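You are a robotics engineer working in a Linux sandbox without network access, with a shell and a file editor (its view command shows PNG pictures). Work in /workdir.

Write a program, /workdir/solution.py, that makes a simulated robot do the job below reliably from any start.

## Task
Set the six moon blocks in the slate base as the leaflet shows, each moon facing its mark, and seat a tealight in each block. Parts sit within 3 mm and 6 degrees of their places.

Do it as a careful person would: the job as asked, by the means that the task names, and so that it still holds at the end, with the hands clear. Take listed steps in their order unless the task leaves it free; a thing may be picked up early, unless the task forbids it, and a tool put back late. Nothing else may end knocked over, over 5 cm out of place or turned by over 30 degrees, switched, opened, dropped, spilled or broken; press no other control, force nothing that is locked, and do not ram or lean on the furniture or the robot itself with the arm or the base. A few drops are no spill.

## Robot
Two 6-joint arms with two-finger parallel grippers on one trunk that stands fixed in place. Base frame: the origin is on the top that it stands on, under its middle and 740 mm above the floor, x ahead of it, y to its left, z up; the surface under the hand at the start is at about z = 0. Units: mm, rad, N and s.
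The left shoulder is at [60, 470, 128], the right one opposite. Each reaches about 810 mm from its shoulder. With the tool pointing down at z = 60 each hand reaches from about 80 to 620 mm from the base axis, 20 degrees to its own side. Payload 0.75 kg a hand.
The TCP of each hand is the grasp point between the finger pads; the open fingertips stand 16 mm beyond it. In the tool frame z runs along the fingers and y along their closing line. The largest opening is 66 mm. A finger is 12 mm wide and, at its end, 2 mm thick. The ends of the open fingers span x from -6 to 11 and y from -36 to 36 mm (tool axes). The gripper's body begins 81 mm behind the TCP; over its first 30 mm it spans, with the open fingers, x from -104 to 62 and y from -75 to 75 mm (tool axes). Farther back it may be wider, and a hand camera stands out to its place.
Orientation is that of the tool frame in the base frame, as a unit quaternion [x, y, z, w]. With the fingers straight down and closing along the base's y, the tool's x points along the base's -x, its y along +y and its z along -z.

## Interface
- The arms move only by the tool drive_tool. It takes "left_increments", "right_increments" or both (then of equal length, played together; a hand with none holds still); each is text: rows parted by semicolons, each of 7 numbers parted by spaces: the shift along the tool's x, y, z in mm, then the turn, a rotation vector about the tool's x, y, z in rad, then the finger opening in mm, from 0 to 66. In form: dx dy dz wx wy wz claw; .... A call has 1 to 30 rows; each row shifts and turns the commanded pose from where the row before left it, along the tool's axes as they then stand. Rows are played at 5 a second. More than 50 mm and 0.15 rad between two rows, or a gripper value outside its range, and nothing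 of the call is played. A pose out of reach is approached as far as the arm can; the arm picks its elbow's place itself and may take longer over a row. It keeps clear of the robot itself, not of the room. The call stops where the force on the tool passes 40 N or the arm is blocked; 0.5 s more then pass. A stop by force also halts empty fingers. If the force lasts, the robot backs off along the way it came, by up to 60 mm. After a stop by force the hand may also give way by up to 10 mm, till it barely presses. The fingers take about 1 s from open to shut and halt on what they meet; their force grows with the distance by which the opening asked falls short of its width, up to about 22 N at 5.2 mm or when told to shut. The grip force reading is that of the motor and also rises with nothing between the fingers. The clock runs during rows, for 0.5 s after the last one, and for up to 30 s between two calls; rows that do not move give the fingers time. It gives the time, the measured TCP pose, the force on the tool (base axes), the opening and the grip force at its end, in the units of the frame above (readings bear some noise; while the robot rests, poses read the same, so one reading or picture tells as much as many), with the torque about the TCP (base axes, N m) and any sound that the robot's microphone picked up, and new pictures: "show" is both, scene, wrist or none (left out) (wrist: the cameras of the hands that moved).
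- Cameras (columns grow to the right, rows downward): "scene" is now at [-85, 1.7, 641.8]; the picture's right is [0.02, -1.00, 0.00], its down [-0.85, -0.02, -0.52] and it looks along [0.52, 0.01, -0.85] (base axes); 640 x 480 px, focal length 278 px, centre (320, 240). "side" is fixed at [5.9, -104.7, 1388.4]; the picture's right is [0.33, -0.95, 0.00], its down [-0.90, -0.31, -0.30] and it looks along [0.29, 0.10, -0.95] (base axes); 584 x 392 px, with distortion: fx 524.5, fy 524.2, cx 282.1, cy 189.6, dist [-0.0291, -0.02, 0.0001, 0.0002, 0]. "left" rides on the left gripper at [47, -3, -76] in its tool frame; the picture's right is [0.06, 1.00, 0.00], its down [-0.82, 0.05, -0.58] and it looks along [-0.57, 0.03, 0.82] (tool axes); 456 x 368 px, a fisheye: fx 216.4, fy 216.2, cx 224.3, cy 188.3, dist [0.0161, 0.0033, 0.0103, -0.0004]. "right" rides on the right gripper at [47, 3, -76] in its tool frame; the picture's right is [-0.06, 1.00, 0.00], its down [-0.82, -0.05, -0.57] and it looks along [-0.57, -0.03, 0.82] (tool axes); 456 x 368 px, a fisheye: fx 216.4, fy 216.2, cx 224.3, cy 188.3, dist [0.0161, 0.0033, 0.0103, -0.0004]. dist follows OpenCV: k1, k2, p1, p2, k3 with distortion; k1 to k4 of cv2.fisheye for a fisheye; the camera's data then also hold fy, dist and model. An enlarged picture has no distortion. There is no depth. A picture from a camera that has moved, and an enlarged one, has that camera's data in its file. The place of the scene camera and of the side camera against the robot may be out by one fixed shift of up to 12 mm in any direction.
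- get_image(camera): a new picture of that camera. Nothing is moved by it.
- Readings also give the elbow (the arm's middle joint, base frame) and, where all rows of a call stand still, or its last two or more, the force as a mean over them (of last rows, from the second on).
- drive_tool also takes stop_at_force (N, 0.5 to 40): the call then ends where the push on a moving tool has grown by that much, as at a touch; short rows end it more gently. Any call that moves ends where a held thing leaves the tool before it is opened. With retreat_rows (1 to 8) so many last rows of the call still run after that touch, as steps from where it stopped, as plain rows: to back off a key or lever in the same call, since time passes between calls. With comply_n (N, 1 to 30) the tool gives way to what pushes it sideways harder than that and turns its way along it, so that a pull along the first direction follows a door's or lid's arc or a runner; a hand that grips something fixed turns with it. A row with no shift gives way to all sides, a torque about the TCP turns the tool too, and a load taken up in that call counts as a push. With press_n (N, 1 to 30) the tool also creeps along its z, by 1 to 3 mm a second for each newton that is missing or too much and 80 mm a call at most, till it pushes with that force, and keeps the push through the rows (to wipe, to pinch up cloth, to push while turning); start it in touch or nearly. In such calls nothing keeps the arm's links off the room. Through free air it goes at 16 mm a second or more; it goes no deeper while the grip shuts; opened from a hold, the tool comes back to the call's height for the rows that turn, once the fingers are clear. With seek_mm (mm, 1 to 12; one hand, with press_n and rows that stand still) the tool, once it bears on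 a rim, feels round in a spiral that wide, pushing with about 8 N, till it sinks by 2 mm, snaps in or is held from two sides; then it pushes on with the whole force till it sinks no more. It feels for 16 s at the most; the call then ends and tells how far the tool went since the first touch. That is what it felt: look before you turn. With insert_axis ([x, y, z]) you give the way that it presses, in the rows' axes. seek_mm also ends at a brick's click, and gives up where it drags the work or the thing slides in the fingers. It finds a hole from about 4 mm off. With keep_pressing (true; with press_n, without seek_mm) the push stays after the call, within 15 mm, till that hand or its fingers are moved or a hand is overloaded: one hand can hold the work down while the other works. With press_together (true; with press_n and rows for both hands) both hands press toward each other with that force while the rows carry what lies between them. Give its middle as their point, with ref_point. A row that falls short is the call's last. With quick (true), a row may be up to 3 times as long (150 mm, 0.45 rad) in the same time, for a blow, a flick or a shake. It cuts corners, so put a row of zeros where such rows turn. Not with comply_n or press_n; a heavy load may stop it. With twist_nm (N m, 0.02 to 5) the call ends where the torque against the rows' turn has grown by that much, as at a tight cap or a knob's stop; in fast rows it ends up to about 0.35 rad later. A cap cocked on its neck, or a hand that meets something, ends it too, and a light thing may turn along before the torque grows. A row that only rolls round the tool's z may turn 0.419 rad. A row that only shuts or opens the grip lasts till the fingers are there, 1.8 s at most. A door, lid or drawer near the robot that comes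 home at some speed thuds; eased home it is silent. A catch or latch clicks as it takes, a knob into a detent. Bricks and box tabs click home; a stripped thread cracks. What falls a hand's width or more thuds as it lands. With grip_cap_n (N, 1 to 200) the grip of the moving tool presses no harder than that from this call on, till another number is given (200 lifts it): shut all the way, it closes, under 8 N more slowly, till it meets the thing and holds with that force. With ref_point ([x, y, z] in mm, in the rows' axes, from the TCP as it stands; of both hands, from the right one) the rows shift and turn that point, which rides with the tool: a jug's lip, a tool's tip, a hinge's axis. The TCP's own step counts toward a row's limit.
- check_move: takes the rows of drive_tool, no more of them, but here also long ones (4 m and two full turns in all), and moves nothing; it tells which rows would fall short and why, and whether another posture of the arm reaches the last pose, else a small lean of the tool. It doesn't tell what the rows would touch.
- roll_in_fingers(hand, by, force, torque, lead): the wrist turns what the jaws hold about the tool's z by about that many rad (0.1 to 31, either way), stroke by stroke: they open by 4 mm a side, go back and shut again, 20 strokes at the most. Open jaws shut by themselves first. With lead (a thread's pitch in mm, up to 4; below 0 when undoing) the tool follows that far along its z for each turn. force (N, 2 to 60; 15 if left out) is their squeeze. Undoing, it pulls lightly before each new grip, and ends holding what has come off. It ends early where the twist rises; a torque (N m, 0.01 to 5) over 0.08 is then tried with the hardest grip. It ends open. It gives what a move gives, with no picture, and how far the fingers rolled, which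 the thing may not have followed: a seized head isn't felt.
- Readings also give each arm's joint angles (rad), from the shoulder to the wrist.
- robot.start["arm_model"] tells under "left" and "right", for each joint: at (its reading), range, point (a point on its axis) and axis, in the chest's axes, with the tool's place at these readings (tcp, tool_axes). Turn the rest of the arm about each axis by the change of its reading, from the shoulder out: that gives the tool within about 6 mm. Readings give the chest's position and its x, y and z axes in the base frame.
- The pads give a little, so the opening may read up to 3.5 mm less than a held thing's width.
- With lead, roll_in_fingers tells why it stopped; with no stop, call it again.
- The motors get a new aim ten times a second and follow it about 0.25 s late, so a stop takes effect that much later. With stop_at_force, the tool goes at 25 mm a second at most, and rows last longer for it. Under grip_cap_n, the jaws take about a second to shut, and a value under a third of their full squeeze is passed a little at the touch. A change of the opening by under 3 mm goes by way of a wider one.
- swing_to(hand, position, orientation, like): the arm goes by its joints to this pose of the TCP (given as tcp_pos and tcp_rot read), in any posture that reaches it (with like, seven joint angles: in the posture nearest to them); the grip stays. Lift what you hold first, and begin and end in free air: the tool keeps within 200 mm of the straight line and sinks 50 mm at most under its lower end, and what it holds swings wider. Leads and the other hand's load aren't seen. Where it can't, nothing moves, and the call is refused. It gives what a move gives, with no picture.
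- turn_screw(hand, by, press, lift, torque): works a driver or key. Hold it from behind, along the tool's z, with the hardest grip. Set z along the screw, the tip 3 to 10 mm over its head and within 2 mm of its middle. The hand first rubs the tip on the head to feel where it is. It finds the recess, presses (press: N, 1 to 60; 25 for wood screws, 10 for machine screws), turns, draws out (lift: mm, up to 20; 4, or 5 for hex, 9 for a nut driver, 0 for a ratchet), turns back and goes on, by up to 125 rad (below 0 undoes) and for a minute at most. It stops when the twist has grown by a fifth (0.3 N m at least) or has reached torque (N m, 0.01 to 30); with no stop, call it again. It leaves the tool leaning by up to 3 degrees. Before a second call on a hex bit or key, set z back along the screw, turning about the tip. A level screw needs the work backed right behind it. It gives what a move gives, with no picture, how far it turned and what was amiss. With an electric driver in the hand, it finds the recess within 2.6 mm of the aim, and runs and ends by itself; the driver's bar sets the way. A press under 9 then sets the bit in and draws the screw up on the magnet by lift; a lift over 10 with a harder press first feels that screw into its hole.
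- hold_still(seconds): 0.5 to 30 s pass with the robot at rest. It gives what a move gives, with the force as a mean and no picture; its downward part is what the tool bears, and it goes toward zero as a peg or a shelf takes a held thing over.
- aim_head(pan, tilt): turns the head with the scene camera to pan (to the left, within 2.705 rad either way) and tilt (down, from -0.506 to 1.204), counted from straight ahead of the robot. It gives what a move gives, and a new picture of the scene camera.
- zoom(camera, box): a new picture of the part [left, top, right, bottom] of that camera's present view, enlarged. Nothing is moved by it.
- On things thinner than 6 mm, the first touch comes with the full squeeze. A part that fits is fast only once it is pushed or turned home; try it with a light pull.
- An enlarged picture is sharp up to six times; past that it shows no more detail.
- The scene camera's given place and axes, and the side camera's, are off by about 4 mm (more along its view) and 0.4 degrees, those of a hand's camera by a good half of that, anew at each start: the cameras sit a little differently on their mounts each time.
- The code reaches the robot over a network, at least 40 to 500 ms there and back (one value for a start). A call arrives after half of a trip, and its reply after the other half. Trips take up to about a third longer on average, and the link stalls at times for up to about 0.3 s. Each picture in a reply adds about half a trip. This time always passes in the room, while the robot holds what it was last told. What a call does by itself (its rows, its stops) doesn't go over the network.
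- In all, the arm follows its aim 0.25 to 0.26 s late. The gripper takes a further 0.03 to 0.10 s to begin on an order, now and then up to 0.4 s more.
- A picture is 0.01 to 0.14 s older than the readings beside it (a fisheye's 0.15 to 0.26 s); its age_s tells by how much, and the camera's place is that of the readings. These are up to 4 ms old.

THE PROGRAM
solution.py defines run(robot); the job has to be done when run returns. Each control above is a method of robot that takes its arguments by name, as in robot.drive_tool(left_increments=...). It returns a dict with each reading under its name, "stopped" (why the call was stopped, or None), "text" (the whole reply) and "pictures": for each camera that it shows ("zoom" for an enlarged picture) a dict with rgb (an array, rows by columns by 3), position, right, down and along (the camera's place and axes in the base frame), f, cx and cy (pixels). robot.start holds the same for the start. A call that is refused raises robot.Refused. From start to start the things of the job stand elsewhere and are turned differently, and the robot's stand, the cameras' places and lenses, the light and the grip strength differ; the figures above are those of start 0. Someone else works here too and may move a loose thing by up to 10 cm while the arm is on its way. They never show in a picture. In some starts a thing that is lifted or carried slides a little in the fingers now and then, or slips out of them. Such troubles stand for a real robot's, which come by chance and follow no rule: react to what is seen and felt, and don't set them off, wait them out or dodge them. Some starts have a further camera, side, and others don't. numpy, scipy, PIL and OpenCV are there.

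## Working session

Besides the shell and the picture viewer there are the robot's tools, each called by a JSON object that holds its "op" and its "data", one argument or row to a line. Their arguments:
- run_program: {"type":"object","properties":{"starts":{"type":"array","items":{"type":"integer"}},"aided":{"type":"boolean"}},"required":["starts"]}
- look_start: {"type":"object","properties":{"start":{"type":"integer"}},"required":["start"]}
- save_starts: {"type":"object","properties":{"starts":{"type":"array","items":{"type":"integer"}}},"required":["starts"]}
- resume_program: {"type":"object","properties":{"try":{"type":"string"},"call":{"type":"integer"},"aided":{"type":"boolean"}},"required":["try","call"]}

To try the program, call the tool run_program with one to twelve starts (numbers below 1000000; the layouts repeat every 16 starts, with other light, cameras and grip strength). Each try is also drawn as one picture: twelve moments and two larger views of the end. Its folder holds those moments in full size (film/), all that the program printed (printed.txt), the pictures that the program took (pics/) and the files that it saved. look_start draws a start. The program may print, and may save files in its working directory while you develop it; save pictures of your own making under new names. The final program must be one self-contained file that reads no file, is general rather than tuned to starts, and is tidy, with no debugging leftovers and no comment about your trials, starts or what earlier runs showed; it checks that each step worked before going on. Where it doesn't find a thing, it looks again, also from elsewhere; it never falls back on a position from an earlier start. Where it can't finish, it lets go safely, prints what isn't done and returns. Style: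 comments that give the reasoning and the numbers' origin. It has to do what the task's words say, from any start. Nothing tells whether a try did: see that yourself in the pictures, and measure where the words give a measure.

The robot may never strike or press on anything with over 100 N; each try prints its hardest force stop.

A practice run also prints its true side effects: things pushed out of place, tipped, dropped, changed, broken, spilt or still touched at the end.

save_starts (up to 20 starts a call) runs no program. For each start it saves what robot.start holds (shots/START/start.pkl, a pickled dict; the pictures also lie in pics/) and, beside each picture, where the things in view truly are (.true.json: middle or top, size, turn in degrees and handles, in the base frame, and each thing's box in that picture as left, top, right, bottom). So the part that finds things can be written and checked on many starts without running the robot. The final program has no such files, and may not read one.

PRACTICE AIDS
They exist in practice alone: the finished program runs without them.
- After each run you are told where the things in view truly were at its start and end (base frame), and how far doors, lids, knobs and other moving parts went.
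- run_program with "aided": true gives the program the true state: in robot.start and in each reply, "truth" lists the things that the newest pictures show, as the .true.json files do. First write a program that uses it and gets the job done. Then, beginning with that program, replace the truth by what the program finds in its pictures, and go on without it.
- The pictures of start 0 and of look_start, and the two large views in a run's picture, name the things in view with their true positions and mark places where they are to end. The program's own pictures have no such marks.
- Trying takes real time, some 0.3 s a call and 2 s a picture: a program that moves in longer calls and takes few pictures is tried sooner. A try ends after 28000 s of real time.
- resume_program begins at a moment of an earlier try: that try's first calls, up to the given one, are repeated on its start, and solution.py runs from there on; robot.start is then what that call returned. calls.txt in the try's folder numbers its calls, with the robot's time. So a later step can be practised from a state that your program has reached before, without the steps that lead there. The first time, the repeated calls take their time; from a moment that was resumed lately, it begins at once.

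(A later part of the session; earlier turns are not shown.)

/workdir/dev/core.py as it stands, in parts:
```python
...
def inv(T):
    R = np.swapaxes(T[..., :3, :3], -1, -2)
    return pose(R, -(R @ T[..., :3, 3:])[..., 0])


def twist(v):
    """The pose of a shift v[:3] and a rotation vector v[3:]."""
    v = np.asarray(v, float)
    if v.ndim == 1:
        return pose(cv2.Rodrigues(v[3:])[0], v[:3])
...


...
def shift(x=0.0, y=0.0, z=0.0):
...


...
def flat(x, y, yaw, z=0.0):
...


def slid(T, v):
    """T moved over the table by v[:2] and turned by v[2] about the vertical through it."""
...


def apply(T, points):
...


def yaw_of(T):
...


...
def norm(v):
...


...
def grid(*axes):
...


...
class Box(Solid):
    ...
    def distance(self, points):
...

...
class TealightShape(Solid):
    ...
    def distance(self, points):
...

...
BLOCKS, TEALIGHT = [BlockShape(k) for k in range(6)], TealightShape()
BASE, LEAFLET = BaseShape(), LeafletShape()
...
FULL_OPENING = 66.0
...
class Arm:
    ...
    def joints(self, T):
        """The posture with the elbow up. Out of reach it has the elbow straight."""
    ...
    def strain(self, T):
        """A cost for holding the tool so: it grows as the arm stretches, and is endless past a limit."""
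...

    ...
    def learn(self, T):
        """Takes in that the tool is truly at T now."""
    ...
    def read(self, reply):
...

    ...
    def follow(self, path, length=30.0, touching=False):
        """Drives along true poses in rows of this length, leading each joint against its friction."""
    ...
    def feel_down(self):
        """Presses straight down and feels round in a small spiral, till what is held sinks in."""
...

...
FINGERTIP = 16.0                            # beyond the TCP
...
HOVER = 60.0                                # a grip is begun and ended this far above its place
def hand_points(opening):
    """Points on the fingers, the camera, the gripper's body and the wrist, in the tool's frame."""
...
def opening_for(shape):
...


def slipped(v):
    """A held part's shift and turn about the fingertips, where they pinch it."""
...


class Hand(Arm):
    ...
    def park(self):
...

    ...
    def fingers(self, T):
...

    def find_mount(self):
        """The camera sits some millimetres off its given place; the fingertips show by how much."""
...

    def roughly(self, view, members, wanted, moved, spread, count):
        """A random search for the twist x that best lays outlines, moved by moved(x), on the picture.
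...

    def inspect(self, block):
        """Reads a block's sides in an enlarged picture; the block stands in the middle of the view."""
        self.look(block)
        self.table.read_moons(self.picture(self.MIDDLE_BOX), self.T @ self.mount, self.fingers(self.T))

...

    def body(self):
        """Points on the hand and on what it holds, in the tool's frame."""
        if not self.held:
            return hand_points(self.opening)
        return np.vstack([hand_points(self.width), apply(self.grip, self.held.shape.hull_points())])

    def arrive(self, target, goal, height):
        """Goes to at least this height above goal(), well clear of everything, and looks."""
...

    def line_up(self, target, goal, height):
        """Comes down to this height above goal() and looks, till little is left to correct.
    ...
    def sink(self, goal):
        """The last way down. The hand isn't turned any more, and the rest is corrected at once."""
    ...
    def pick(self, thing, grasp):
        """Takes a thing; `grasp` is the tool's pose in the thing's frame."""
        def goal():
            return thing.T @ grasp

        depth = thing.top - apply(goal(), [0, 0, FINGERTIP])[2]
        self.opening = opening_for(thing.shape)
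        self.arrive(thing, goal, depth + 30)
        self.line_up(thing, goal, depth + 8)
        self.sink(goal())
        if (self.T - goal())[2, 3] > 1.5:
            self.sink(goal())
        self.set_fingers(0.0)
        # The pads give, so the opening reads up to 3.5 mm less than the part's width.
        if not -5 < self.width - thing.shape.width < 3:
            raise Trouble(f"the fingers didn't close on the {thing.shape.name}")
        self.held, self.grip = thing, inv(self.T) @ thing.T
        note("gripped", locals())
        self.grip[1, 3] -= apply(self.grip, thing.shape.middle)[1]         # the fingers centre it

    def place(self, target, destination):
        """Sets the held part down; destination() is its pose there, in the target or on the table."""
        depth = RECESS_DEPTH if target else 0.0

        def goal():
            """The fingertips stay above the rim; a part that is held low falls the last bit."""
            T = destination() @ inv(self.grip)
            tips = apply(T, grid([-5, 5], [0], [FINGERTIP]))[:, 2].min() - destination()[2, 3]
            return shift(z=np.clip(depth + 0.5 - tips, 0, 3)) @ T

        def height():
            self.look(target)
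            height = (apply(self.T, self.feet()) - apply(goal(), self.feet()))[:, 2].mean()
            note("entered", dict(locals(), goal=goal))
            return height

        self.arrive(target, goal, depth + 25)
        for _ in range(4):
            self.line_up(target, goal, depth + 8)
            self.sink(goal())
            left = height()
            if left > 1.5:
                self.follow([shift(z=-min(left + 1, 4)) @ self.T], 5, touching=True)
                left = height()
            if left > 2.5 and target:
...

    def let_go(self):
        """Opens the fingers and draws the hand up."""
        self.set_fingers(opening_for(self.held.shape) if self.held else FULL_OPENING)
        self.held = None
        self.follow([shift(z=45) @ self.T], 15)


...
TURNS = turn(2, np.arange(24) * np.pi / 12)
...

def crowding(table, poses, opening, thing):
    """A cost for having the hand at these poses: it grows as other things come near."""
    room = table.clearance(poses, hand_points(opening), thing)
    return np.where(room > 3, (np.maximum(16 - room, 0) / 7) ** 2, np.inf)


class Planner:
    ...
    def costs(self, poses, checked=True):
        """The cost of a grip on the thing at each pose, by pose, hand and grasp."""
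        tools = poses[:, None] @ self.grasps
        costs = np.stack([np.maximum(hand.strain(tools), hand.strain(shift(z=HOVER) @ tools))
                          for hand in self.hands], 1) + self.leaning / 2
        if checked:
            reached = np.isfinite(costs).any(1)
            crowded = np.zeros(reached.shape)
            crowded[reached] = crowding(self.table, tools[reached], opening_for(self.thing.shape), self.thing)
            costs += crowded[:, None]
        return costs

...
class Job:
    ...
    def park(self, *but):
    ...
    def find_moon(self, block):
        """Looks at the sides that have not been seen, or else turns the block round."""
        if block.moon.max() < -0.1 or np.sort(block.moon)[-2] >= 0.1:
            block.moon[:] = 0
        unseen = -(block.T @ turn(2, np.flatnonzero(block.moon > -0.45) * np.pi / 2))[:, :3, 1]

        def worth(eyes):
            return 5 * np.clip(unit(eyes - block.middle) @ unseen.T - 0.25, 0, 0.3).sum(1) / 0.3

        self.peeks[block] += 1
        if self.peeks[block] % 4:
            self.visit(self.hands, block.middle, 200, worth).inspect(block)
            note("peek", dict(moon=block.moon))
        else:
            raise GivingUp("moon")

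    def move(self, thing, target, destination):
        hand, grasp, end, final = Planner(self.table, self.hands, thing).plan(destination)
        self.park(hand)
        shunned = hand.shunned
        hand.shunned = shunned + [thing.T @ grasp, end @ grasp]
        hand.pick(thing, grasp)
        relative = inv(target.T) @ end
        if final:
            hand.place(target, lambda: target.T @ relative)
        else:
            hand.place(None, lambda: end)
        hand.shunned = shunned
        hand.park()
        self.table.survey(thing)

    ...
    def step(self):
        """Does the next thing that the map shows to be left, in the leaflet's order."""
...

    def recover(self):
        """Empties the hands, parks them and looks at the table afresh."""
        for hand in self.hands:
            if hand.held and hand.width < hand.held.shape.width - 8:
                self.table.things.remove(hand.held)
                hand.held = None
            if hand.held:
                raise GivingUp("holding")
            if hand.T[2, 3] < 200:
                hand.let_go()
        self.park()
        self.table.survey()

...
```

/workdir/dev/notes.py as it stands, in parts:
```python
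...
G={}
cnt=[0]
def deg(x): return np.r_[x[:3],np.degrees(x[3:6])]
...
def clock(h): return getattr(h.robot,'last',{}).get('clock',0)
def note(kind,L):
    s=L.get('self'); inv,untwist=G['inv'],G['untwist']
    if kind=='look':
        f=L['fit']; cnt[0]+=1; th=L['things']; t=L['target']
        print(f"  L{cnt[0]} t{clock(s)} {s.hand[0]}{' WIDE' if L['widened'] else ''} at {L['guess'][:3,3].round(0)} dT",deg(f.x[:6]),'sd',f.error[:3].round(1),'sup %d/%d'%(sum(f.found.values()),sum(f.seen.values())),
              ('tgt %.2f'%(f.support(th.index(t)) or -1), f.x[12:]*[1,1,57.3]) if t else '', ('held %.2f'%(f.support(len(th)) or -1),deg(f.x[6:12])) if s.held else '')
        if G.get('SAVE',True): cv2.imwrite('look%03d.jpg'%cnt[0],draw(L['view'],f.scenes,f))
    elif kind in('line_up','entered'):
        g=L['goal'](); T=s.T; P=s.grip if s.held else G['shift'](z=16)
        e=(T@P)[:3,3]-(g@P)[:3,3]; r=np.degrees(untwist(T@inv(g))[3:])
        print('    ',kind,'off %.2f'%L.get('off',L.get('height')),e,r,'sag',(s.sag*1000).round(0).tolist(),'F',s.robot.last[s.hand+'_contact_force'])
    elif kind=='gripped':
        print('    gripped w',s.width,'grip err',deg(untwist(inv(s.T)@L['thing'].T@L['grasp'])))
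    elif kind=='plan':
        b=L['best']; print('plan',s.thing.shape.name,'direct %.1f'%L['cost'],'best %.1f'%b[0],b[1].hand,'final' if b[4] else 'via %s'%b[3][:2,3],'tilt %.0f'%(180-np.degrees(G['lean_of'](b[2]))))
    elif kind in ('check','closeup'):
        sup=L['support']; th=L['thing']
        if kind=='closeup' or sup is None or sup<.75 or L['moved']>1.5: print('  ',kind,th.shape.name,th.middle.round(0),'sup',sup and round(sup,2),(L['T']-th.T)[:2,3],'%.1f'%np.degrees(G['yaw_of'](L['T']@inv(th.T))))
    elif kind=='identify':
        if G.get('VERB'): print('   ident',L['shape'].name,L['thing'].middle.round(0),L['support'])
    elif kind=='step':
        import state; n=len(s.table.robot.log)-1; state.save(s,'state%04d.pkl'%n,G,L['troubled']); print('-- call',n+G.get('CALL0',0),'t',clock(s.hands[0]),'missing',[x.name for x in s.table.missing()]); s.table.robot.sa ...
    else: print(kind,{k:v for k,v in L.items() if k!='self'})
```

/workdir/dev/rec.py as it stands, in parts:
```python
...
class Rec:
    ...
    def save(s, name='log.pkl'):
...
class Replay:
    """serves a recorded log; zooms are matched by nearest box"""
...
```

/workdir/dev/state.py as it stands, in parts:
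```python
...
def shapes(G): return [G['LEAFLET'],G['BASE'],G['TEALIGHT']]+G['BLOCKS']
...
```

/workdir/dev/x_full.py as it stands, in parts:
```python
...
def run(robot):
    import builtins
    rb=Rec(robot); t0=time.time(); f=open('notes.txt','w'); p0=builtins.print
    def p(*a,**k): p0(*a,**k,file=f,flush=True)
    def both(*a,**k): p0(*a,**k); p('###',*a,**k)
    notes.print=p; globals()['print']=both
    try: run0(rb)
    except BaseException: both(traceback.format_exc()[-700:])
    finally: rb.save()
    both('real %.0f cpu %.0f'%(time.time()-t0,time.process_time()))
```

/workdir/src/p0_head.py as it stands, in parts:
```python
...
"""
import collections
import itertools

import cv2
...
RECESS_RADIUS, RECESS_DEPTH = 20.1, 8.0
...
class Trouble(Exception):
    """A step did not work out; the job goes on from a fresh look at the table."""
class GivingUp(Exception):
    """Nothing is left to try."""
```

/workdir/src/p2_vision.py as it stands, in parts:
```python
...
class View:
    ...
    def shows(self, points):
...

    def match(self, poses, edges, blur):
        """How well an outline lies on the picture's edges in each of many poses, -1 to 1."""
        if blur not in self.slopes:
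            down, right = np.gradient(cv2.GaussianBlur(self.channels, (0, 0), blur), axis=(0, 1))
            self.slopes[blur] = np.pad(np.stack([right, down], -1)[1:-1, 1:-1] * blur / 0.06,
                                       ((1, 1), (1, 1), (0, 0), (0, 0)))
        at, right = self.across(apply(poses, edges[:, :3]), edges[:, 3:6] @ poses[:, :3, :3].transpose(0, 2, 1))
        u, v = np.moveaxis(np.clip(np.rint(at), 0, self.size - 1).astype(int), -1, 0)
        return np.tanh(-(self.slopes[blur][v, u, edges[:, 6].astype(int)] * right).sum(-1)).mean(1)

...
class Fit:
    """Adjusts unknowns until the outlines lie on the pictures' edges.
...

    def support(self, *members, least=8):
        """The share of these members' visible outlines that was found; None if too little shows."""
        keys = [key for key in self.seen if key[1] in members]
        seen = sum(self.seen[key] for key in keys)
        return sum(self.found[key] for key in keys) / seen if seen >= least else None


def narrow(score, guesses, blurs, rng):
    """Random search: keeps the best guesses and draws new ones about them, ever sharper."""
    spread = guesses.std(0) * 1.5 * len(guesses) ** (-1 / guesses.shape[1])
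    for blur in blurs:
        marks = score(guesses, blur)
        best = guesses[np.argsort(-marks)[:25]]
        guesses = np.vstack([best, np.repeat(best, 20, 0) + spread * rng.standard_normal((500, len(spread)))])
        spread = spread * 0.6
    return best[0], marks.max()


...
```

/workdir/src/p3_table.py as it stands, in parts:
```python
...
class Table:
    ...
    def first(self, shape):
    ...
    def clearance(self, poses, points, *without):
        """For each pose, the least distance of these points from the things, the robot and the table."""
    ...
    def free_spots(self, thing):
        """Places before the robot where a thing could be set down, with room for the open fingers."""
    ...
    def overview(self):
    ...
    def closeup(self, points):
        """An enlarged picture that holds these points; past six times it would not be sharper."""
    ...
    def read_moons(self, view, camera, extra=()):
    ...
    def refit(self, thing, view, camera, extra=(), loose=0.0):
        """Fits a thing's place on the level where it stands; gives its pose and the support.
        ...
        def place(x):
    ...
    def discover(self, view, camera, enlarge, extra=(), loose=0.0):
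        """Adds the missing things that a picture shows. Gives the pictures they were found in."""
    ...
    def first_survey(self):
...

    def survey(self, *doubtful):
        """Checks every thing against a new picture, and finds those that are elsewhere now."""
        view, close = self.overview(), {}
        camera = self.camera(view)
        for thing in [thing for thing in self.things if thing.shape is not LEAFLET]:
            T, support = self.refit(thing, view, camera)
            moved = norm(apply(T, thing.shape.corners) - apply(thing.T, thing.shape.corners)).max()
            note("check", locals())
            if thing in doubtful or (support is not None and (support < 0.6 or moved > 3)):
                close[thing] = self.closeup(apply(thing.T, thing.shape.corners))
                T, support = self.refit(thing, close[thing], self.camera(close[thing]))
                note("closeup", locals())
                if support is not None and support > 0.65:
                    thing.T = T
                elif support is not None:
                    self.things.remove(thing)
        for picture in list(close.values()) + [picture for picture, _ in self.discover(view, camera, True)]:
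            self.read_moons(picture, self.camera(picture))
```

View /tmp/m.png

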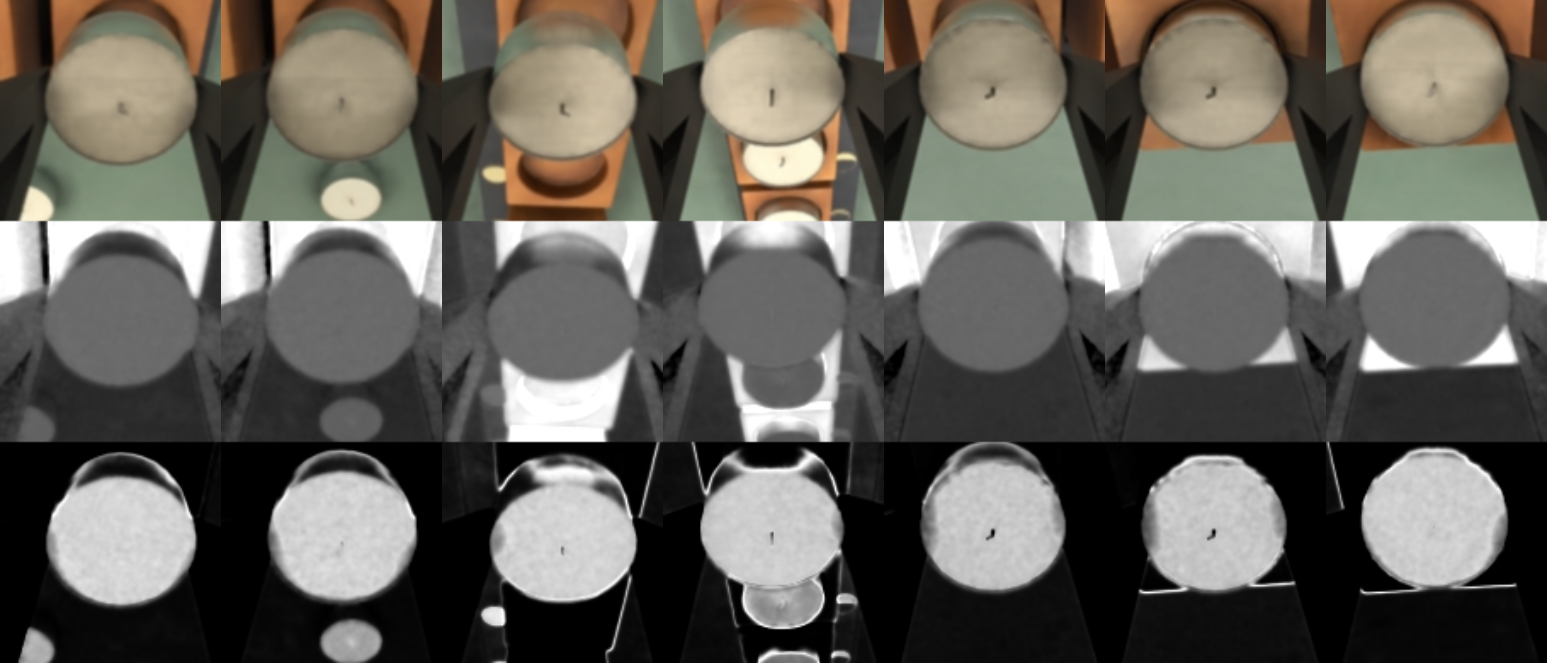

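```bash
cd /workdir; cat > dev/ed.py <<'E'
def sub(f,a,b,n=1):
    p='/workdir/'+(f if '/' in f else 'src/'+f); s=open(p).read(); assert s.count(a)==n,(f,a,s.count(a)); open(p,'w').write(s.replace(a,b))
def between(f,a,b,new):
    p='/workdir/'+(f if '/' in f else 'src/'+f); s=open(p).read(); assert s.count(a)==1,(f,a,s.count(a)); i=s.index(a); j=s.index(b,i) if b else len(s); open(p,'w').write(s[:i]+new+s[j:])
E
python3 - <<'E'
import sys; sys.path.insert(0,'dev')
from ed import *
between('p5_hand.py','    def match(self','    def inspect(','''    def match(self, view, things, widened):
        """Fits to a picture the hand's pose, x[:6], its grip, x[6:12], and the first three things' places."""
        guess, practised = self.T, len(self.lessons) > 1

        def members(x):
            T = guess @ twist(x[:6])
            return ([(thing.shape, slid(thing.T, v)) for thing, v in zip(things, x[12:].reshape(-1, 3))]
                    + [(thing.shape, thing.T) for thing in things[3:]]
                    + ([(self.held.shape, T @ slipped(x[6:12]) @ self.grip)] if self.held else []) + self.fingers(T))

        # At first the hand may be 15 mm and 6 degrees off; later looks find it within a third of that.
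        doubt = np.repeat([4, 0.02] if practised and not widened else [9, 0.05], 3)
        sliding = np.array([8, 1.5, 8, 0.03, 0.25, 0.03] if widened else [3, 1.5, 3, 0.03, 0.07, 0.03])
        if self.held and self.held.shape is TEALIGHT and not widened:
            # A disc tells little of its distance and lean, so it is taken to slide only downward.
            sliding = np.array([0.15, 0.5, 3, 0.003, 0.003, 0.003])
        x = np.zeros(21)
        nearby = [(shape, inv(guess) @ T) for shape, T in members(x)]
        wanted = [k for k, thing in enumerate(things) if thing.shape is not LEAFLET]
        x[:6] = self.roughly(view, nearby, wanted, lambda x: inv(twist(x)), doubt, 2000 if doubt[0] < 5 else 10000)
        if self.held:
            wanted.append(len(things))
            x[6:12] = self.roughly(view, nearby, wanted[-1:], slipped, sliding, 8000 if widened else 2000)
        return Fit(lambda x: [(view, guess @ twist(x[:6]) @ self.mount, members(x), wanted)],
                   np.r_[doubt, sliding, [0.5, 0.5, 0.005] * 3], (6, 4, 3, 2, 2), x)

    def look(self, target=None):
        """Finds the hand's true pose, how it holds its part, and the places of what is near."""
        view, guess, table = self.picture(), self.T, self.table
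        things = sorted((thing for thing in table.things if thing is not self.held), key=lambda thing: (
            thing is not target, thing.shape.distance(apply(inv(thing.T), guess[:3, 3]))))
        count = len(things)
        for widened in False, True:
            fit = self.match(view, things, widened)
            note("look", locals())
            if self.held and fit.support(count, unseen=0) < 0.6:
                trouble = f"the {self.held.shape.name} has slipped in the fingers"
            elif target and fit.support(0, unseen=1) < 0.5:
                trouble = f"the {target.shape.name} is no longer where it was"
            elif fit.support(*range(count), unseen=1) < 0.45:
                trouble = f"the {self.hand} hand's picture doesn't match the map"
            else:
                break
        else:
            raise Trouble(trouble)
        if fit.support(*range(count)):
            self.learn(guess @ twist(fit.x[:6]))
        if self.held:
            self.grip = slipped(fit.x[6:12]) @ self.grip
            self.held.T = self.T @ self.grip
        for thing, v in zip(things, fit.x[12:].reshape(-1, 3)):
            thing.T = slid(thing.T, v)
        table.read_moons(view, self.T @ self.mount, self.fingers(self.T))
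        table.discover(view, self.T @ self.mount, False, self.fingers(self.T))

''')
between('p2_vision.py','    def support(','\n\ndef narrow','''    def support(self, *members, unseen=None):
        """The share of these members' visible outlines that was found, or `unseen` if too little shows."""
        keys = [key for key in self.seen if key[1] in members]
        seen = sum(self.seen[key] for key in keys)
        return sum(self.found[key] for key in keys) / seen if seen >= 10 else unseen
''')
between('p5_hand.py','    def place(self','        def height','''    def place(self, target, destination):
        """Seats the held part in the target's pocket or recess; destination() is its pose there."""
        def goal():
            """The fingertips stay above the rim; a part that is held low falls the last bit."""
            T = destination() @ inv(self.grip)
            tips = apply(T, grid([-5, 5], [0], [FINGERTIP]))[:, 2].min() - destination()[2, 3]
            return shift(z=np.clip(RECESS_DEPTH + 0.5 - tips, 0, 3)) @ T

''')
between('p5_hand.py','        self.arrive(target, goal, depth + 25)','    def let_go','''        self.arrive(target, goal, RECESS_DEPTH + 25)
        for _ in range(4):
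            if self.table.clearance(goal()[None], hand_points(self.width), self.held, target) < 0:
                raise Trouble(f"the {self.held.shape.name} has turned too far in the fingers")
            self.line_up(target, goal, RECESS_DEPTH + 8)
            self.sink(goal())
            left = height()
            if left > 1.5:
                self.follow([shift(z=-min(left + 1, 4)) @ self.T], 5, touching=True)
                left = height()
            if left > 2.5:
                self.feel_down()
                left = height()
            if left < 2.5:
                self.held.T = destination()
                return self.let_go()
        raise Trouble(f"the {self.held.shape.name} won't go into its place")

    def put_down(self, destination):
        """Sets the held part on the table, where a few millimetres don't matter."""
        def goal():
            return destination @ inv(self.grip)

        with contextlib.suppress(Trouble):
            self.arrive(None, goal, 25)
        if norm(self.T[:2, 3] - goal()[:2, 3]) > 40 or not self.holding():
            raise Trouble(f"the {self.held.shape.name} didn't get to the free spot")
        self.follow([shift(z=8) @ goal()], 10)
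        self.sink(shift(z=-1.5) @ goal())
        self.held.T = shift(*(self.T @ self.grip - destination)[:2, 3]) @ destination
        self.let_go()

''')
sub('p5_hand.py','''    def body(self):''','''    def holding(self):
        """The pads give, so the opening reads up to 3.5 mm less than the part's width."""
        return bool(self.held) and self.width > self.held.shape.width - 6

    def body(self):''')
sub('p5_hand.py','''        # The pads give, so the opening reads up to 3.5 mm less than the part's width.
''','')
sub('p0_head.py','import collections\n','import collections\nimport contextlib\n')
sub('p6_plan.py','''def crowding(table, poses, opening, thing):''','''def crowding(table, poses, opening, *without):''')
sub('p6_plan.py','''hand_points(opening), thing)''','''hand_points(opening), *without)''')
sub('p6_plan.py','''            crowded[reached] = crowding(self.table, tools[reached], opening_for(self.thing.shape), self.thing)
''','''            # The fingers may come right down to the block that a tealight stands in.
            under = [other for other in self.table.things
                     if other.shape in BLOCKS and norm(other.T[:2, 3] - poses[0, :2, 3]) < 20]
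            crowded[reached] = crowding(self.table, tools[reached], opening_for(self.thing.shape), self.thing, *under)
''')
between('p3_table.py','    def survey(',None,'''    def survey(self, *doubtful):
        """Checks every thing against new pictures, and finds those that are elsewhere now."""
        view, pictures, base = self.overview(), [], self.first(BASE)
        camera = self.camera(view)
        if base:
            pictures.append(self.closeup(np.vstack([apply(shift(z=z) @ base.T, BASE.corners) for z in (0, 80)])))
        for thing in [thing for thing in self.things if thing.shape is not LEAFLET]:
            on_base = base and BASE.distance(apply(inv(base.T), thing.middle * [1, 1, 0])) < 1
            picture = pictures[0] if on_base else view
            T, support = self.refit(thing, picture, self.camera(picture))
            moved = norm(apply(T, thing.shape.corners) - apply(thing.T, thing.shape.corners)).max()
            note("check", locals())
            if thing in doubtful or (support is not None and (support < 0.7 or moved > 3)):
                pictures.append(self.closeup(apply(thing.T, thing.shape.corners)))
                T, support = self.refit(thing, pictures[-1], self.camera(pictures[-1]))
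                note("closeup", locals())
            elif not on_base:
                continue
            if support is not None and support > 0.65:
                thing.T = T
            elif support is not None:
                self.things.remove(thing)
        for picture in pictures + [picture for picture, _ in self.discover(view, camera, True)]:
            self.read_moons(picture, self.camera(picture))


''')
sub('p7_job.py','''            raise GivingUp("moon")
''','''            spot = self.table.free_spots(block)[0]
            facing = np.arctan2(-spot[1], -spot[0]) - np.arctan2(*unseen[0, 1::-1])
            self.move(block, None, flat(*spot, yaw_of(block.T) + facing))
''')
sub('p7_job.py','''        relative = inv(target.T) @ end
        if final:
            hand.place(target, lambda: target.T @ relative)
        else:
            hand.place(None, lambda: end)
''','''        if final and target:
            relative = inv(target.T) @ end
            hand.place(target, lambda: target.T @ relative)
        else:
            hand.put_down(end)
''')
between('p7_job.py','    def recover(','        self.park()\n        self.table.survey()','''    def empty(self, hand):
        """Sets what a hand still holds on the nearest free spot that suits its grip."""
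        spots = (shift(*self.table.free_spots(hand.held).T)[:, None] @ TURNS).reshape(-1, 4, 4)
        tools = spots @ inv(hand.grip)
        costs = (np.maximum(hand.strain(tools), hand.strain(shift(z=HOVER) @ tools))
                 + 2 * norm(hand.joints(tools) - hand.motors))
        best = np.argsort(costs)[:100]
        best = best[np.argmin(costs[best] + crowding(self.table, tools[best], FULL_OPENING, hand.held))]
        hand.shunned.append(tools[best])
        hand.put_down(spots[best])

    def recover(self):
        """Empties the hands, parks them and looks at the table afresh."""
        for hand in self.hands:
            if hand.holding():
                self.empty(hand)
            elif hand.held:
                self.table.things.remove(hand.held)
                hand.held = None
            if hand.opening == 0:
                hand.let_go()
''')
between('dev/notes.py',"    if kind=='look':","        if G.get('SAVE'","""    if kind=='look':
        f=L['fit']; cnt[0]+=1; th=L['things']; t=L['target']; r=s.robot
        tr=[x for x in r.log[-1][2].get('truth',[]) if s.held and x['name'].split()[-1] in s.held.shape.name]
        if tr: c=min((np.array(x['centre']) for x in tr),key=lambda c:np.linalg.norm(c-L['guess'][:3,3]))
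        print(f"  L{cnt[0]} t{clock(s)} {s.hand[0]}{' WIDE' if L['widened'] else ''} at {L['guess'][:3,3].round(0)} dT",deg(f.x[:6]).round(1),'sup %d/%d'%(sum(f.found.values()),sum(f.seen.values())),
              'tgt %.2f %s'%(f.support(0,unseen=-1), (f.x[12:15]*[1,1,57.3]).round(1)) if t else '', 'held %.2f %s'%(f.support(len(th),unseen=-1),deg(f.x[6:12]).round(1)) if s.held else '',
              'tru-tcp %s'%(c-r.last[s.hand+'_tcp_pos']).round(0) if tr else '')
        import state; S=state.shapes(G)
        LOOKS.append(dict(call=len(r.log)-1,n=cnt[0],hand=s.hand,guess=L['guess'],mount=s.mount,mat=s.mat,width=s.width,held=s.held and S.index(s.held.shape),grip=s.grip,x=f.x,things=[(S.index(x.shape),x.T) for x in th]))
""")
sub('dev/notes.py',"cnt=[0]","cnt=[0]; LOOKS=[]")
sub('dev/x_full.py',"    finally: rb.save()","    finally: rb.save(); import pickle; pickle.dump(notes.LOOKS,open('looks.pkl','wb'))")
sub('dev/notes.py',"if kind=='closeup' or sup is None or sup<.75 or L['moved']>1.5:","if kind=='closeup' or sup is None or sup<.8 or L['moved']>1.5:")
E
python3 dev/build.py dev/x_full.py; cat > /tmp/a.py <<'E'
import sys; sys.path.insert(0,'/workdir/dev')
import core; from core import *
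from rec import *
import notes; notes.G=vars(core); core.SAVE=False; core.note=notes.note
import os; os.chdir('/tmp')
rb=Rec(Replay('/workdir/runs/012_start2/log.pkl'))
class L(Exception): pass
j=Job(rb); j.park(); j.table.first_survey()
for h in j.hands: h.find_mount()
for k in range(4): j.step()
rb.r.loose=True
j.table.survey()
E
python3 /tmp/a.py 2>&1 | tail -20 | cut -c1-200
```

```text
1546 lines
mount {'x': array([-3.01, -1.28,  2.61])}
mount {'x': array([-2.62,  2.85,  0.66])}
  L1 t30.5 l at [354. 189. 164.] dT [ 4.2 -2.3 -0.3 -0.6  0.9 -1.3] sup 348/352   
  L2 t34.5 l at [342.  72. 140.] dT [ 0.2 -0.5  0.7 -0.1 -0.  -0.1] sup 495/497   
  L3 t44.1 r at [ 288. -277.  163.] dT [ 8.   2.3  0.5  1.2 -0.4 -1.1] sup 602/614   
  L4 t48.0 r at [ 330. -127.  163.] dT [-0.6 -0.9  3.5 -0.  -0.  -0.1] sup 537/545   
   check slate base [416. -47.   8.] sup 0.8 [-0.31  0.07] 0.1
   check thin crescent block [ 252. -247.   23.] sup 0.0 [0. 0.] 0.0
   closeup thin crescent block [ 252. -247.   23.] sup 0.0 [0. 0.] 0.0
```

```bash
df -h /workdir | tail -1; du -sh /workdir/runs
```

```text
/dev/vda        252G  2.2G   79G   3% /
738M	/workdir/runs
```

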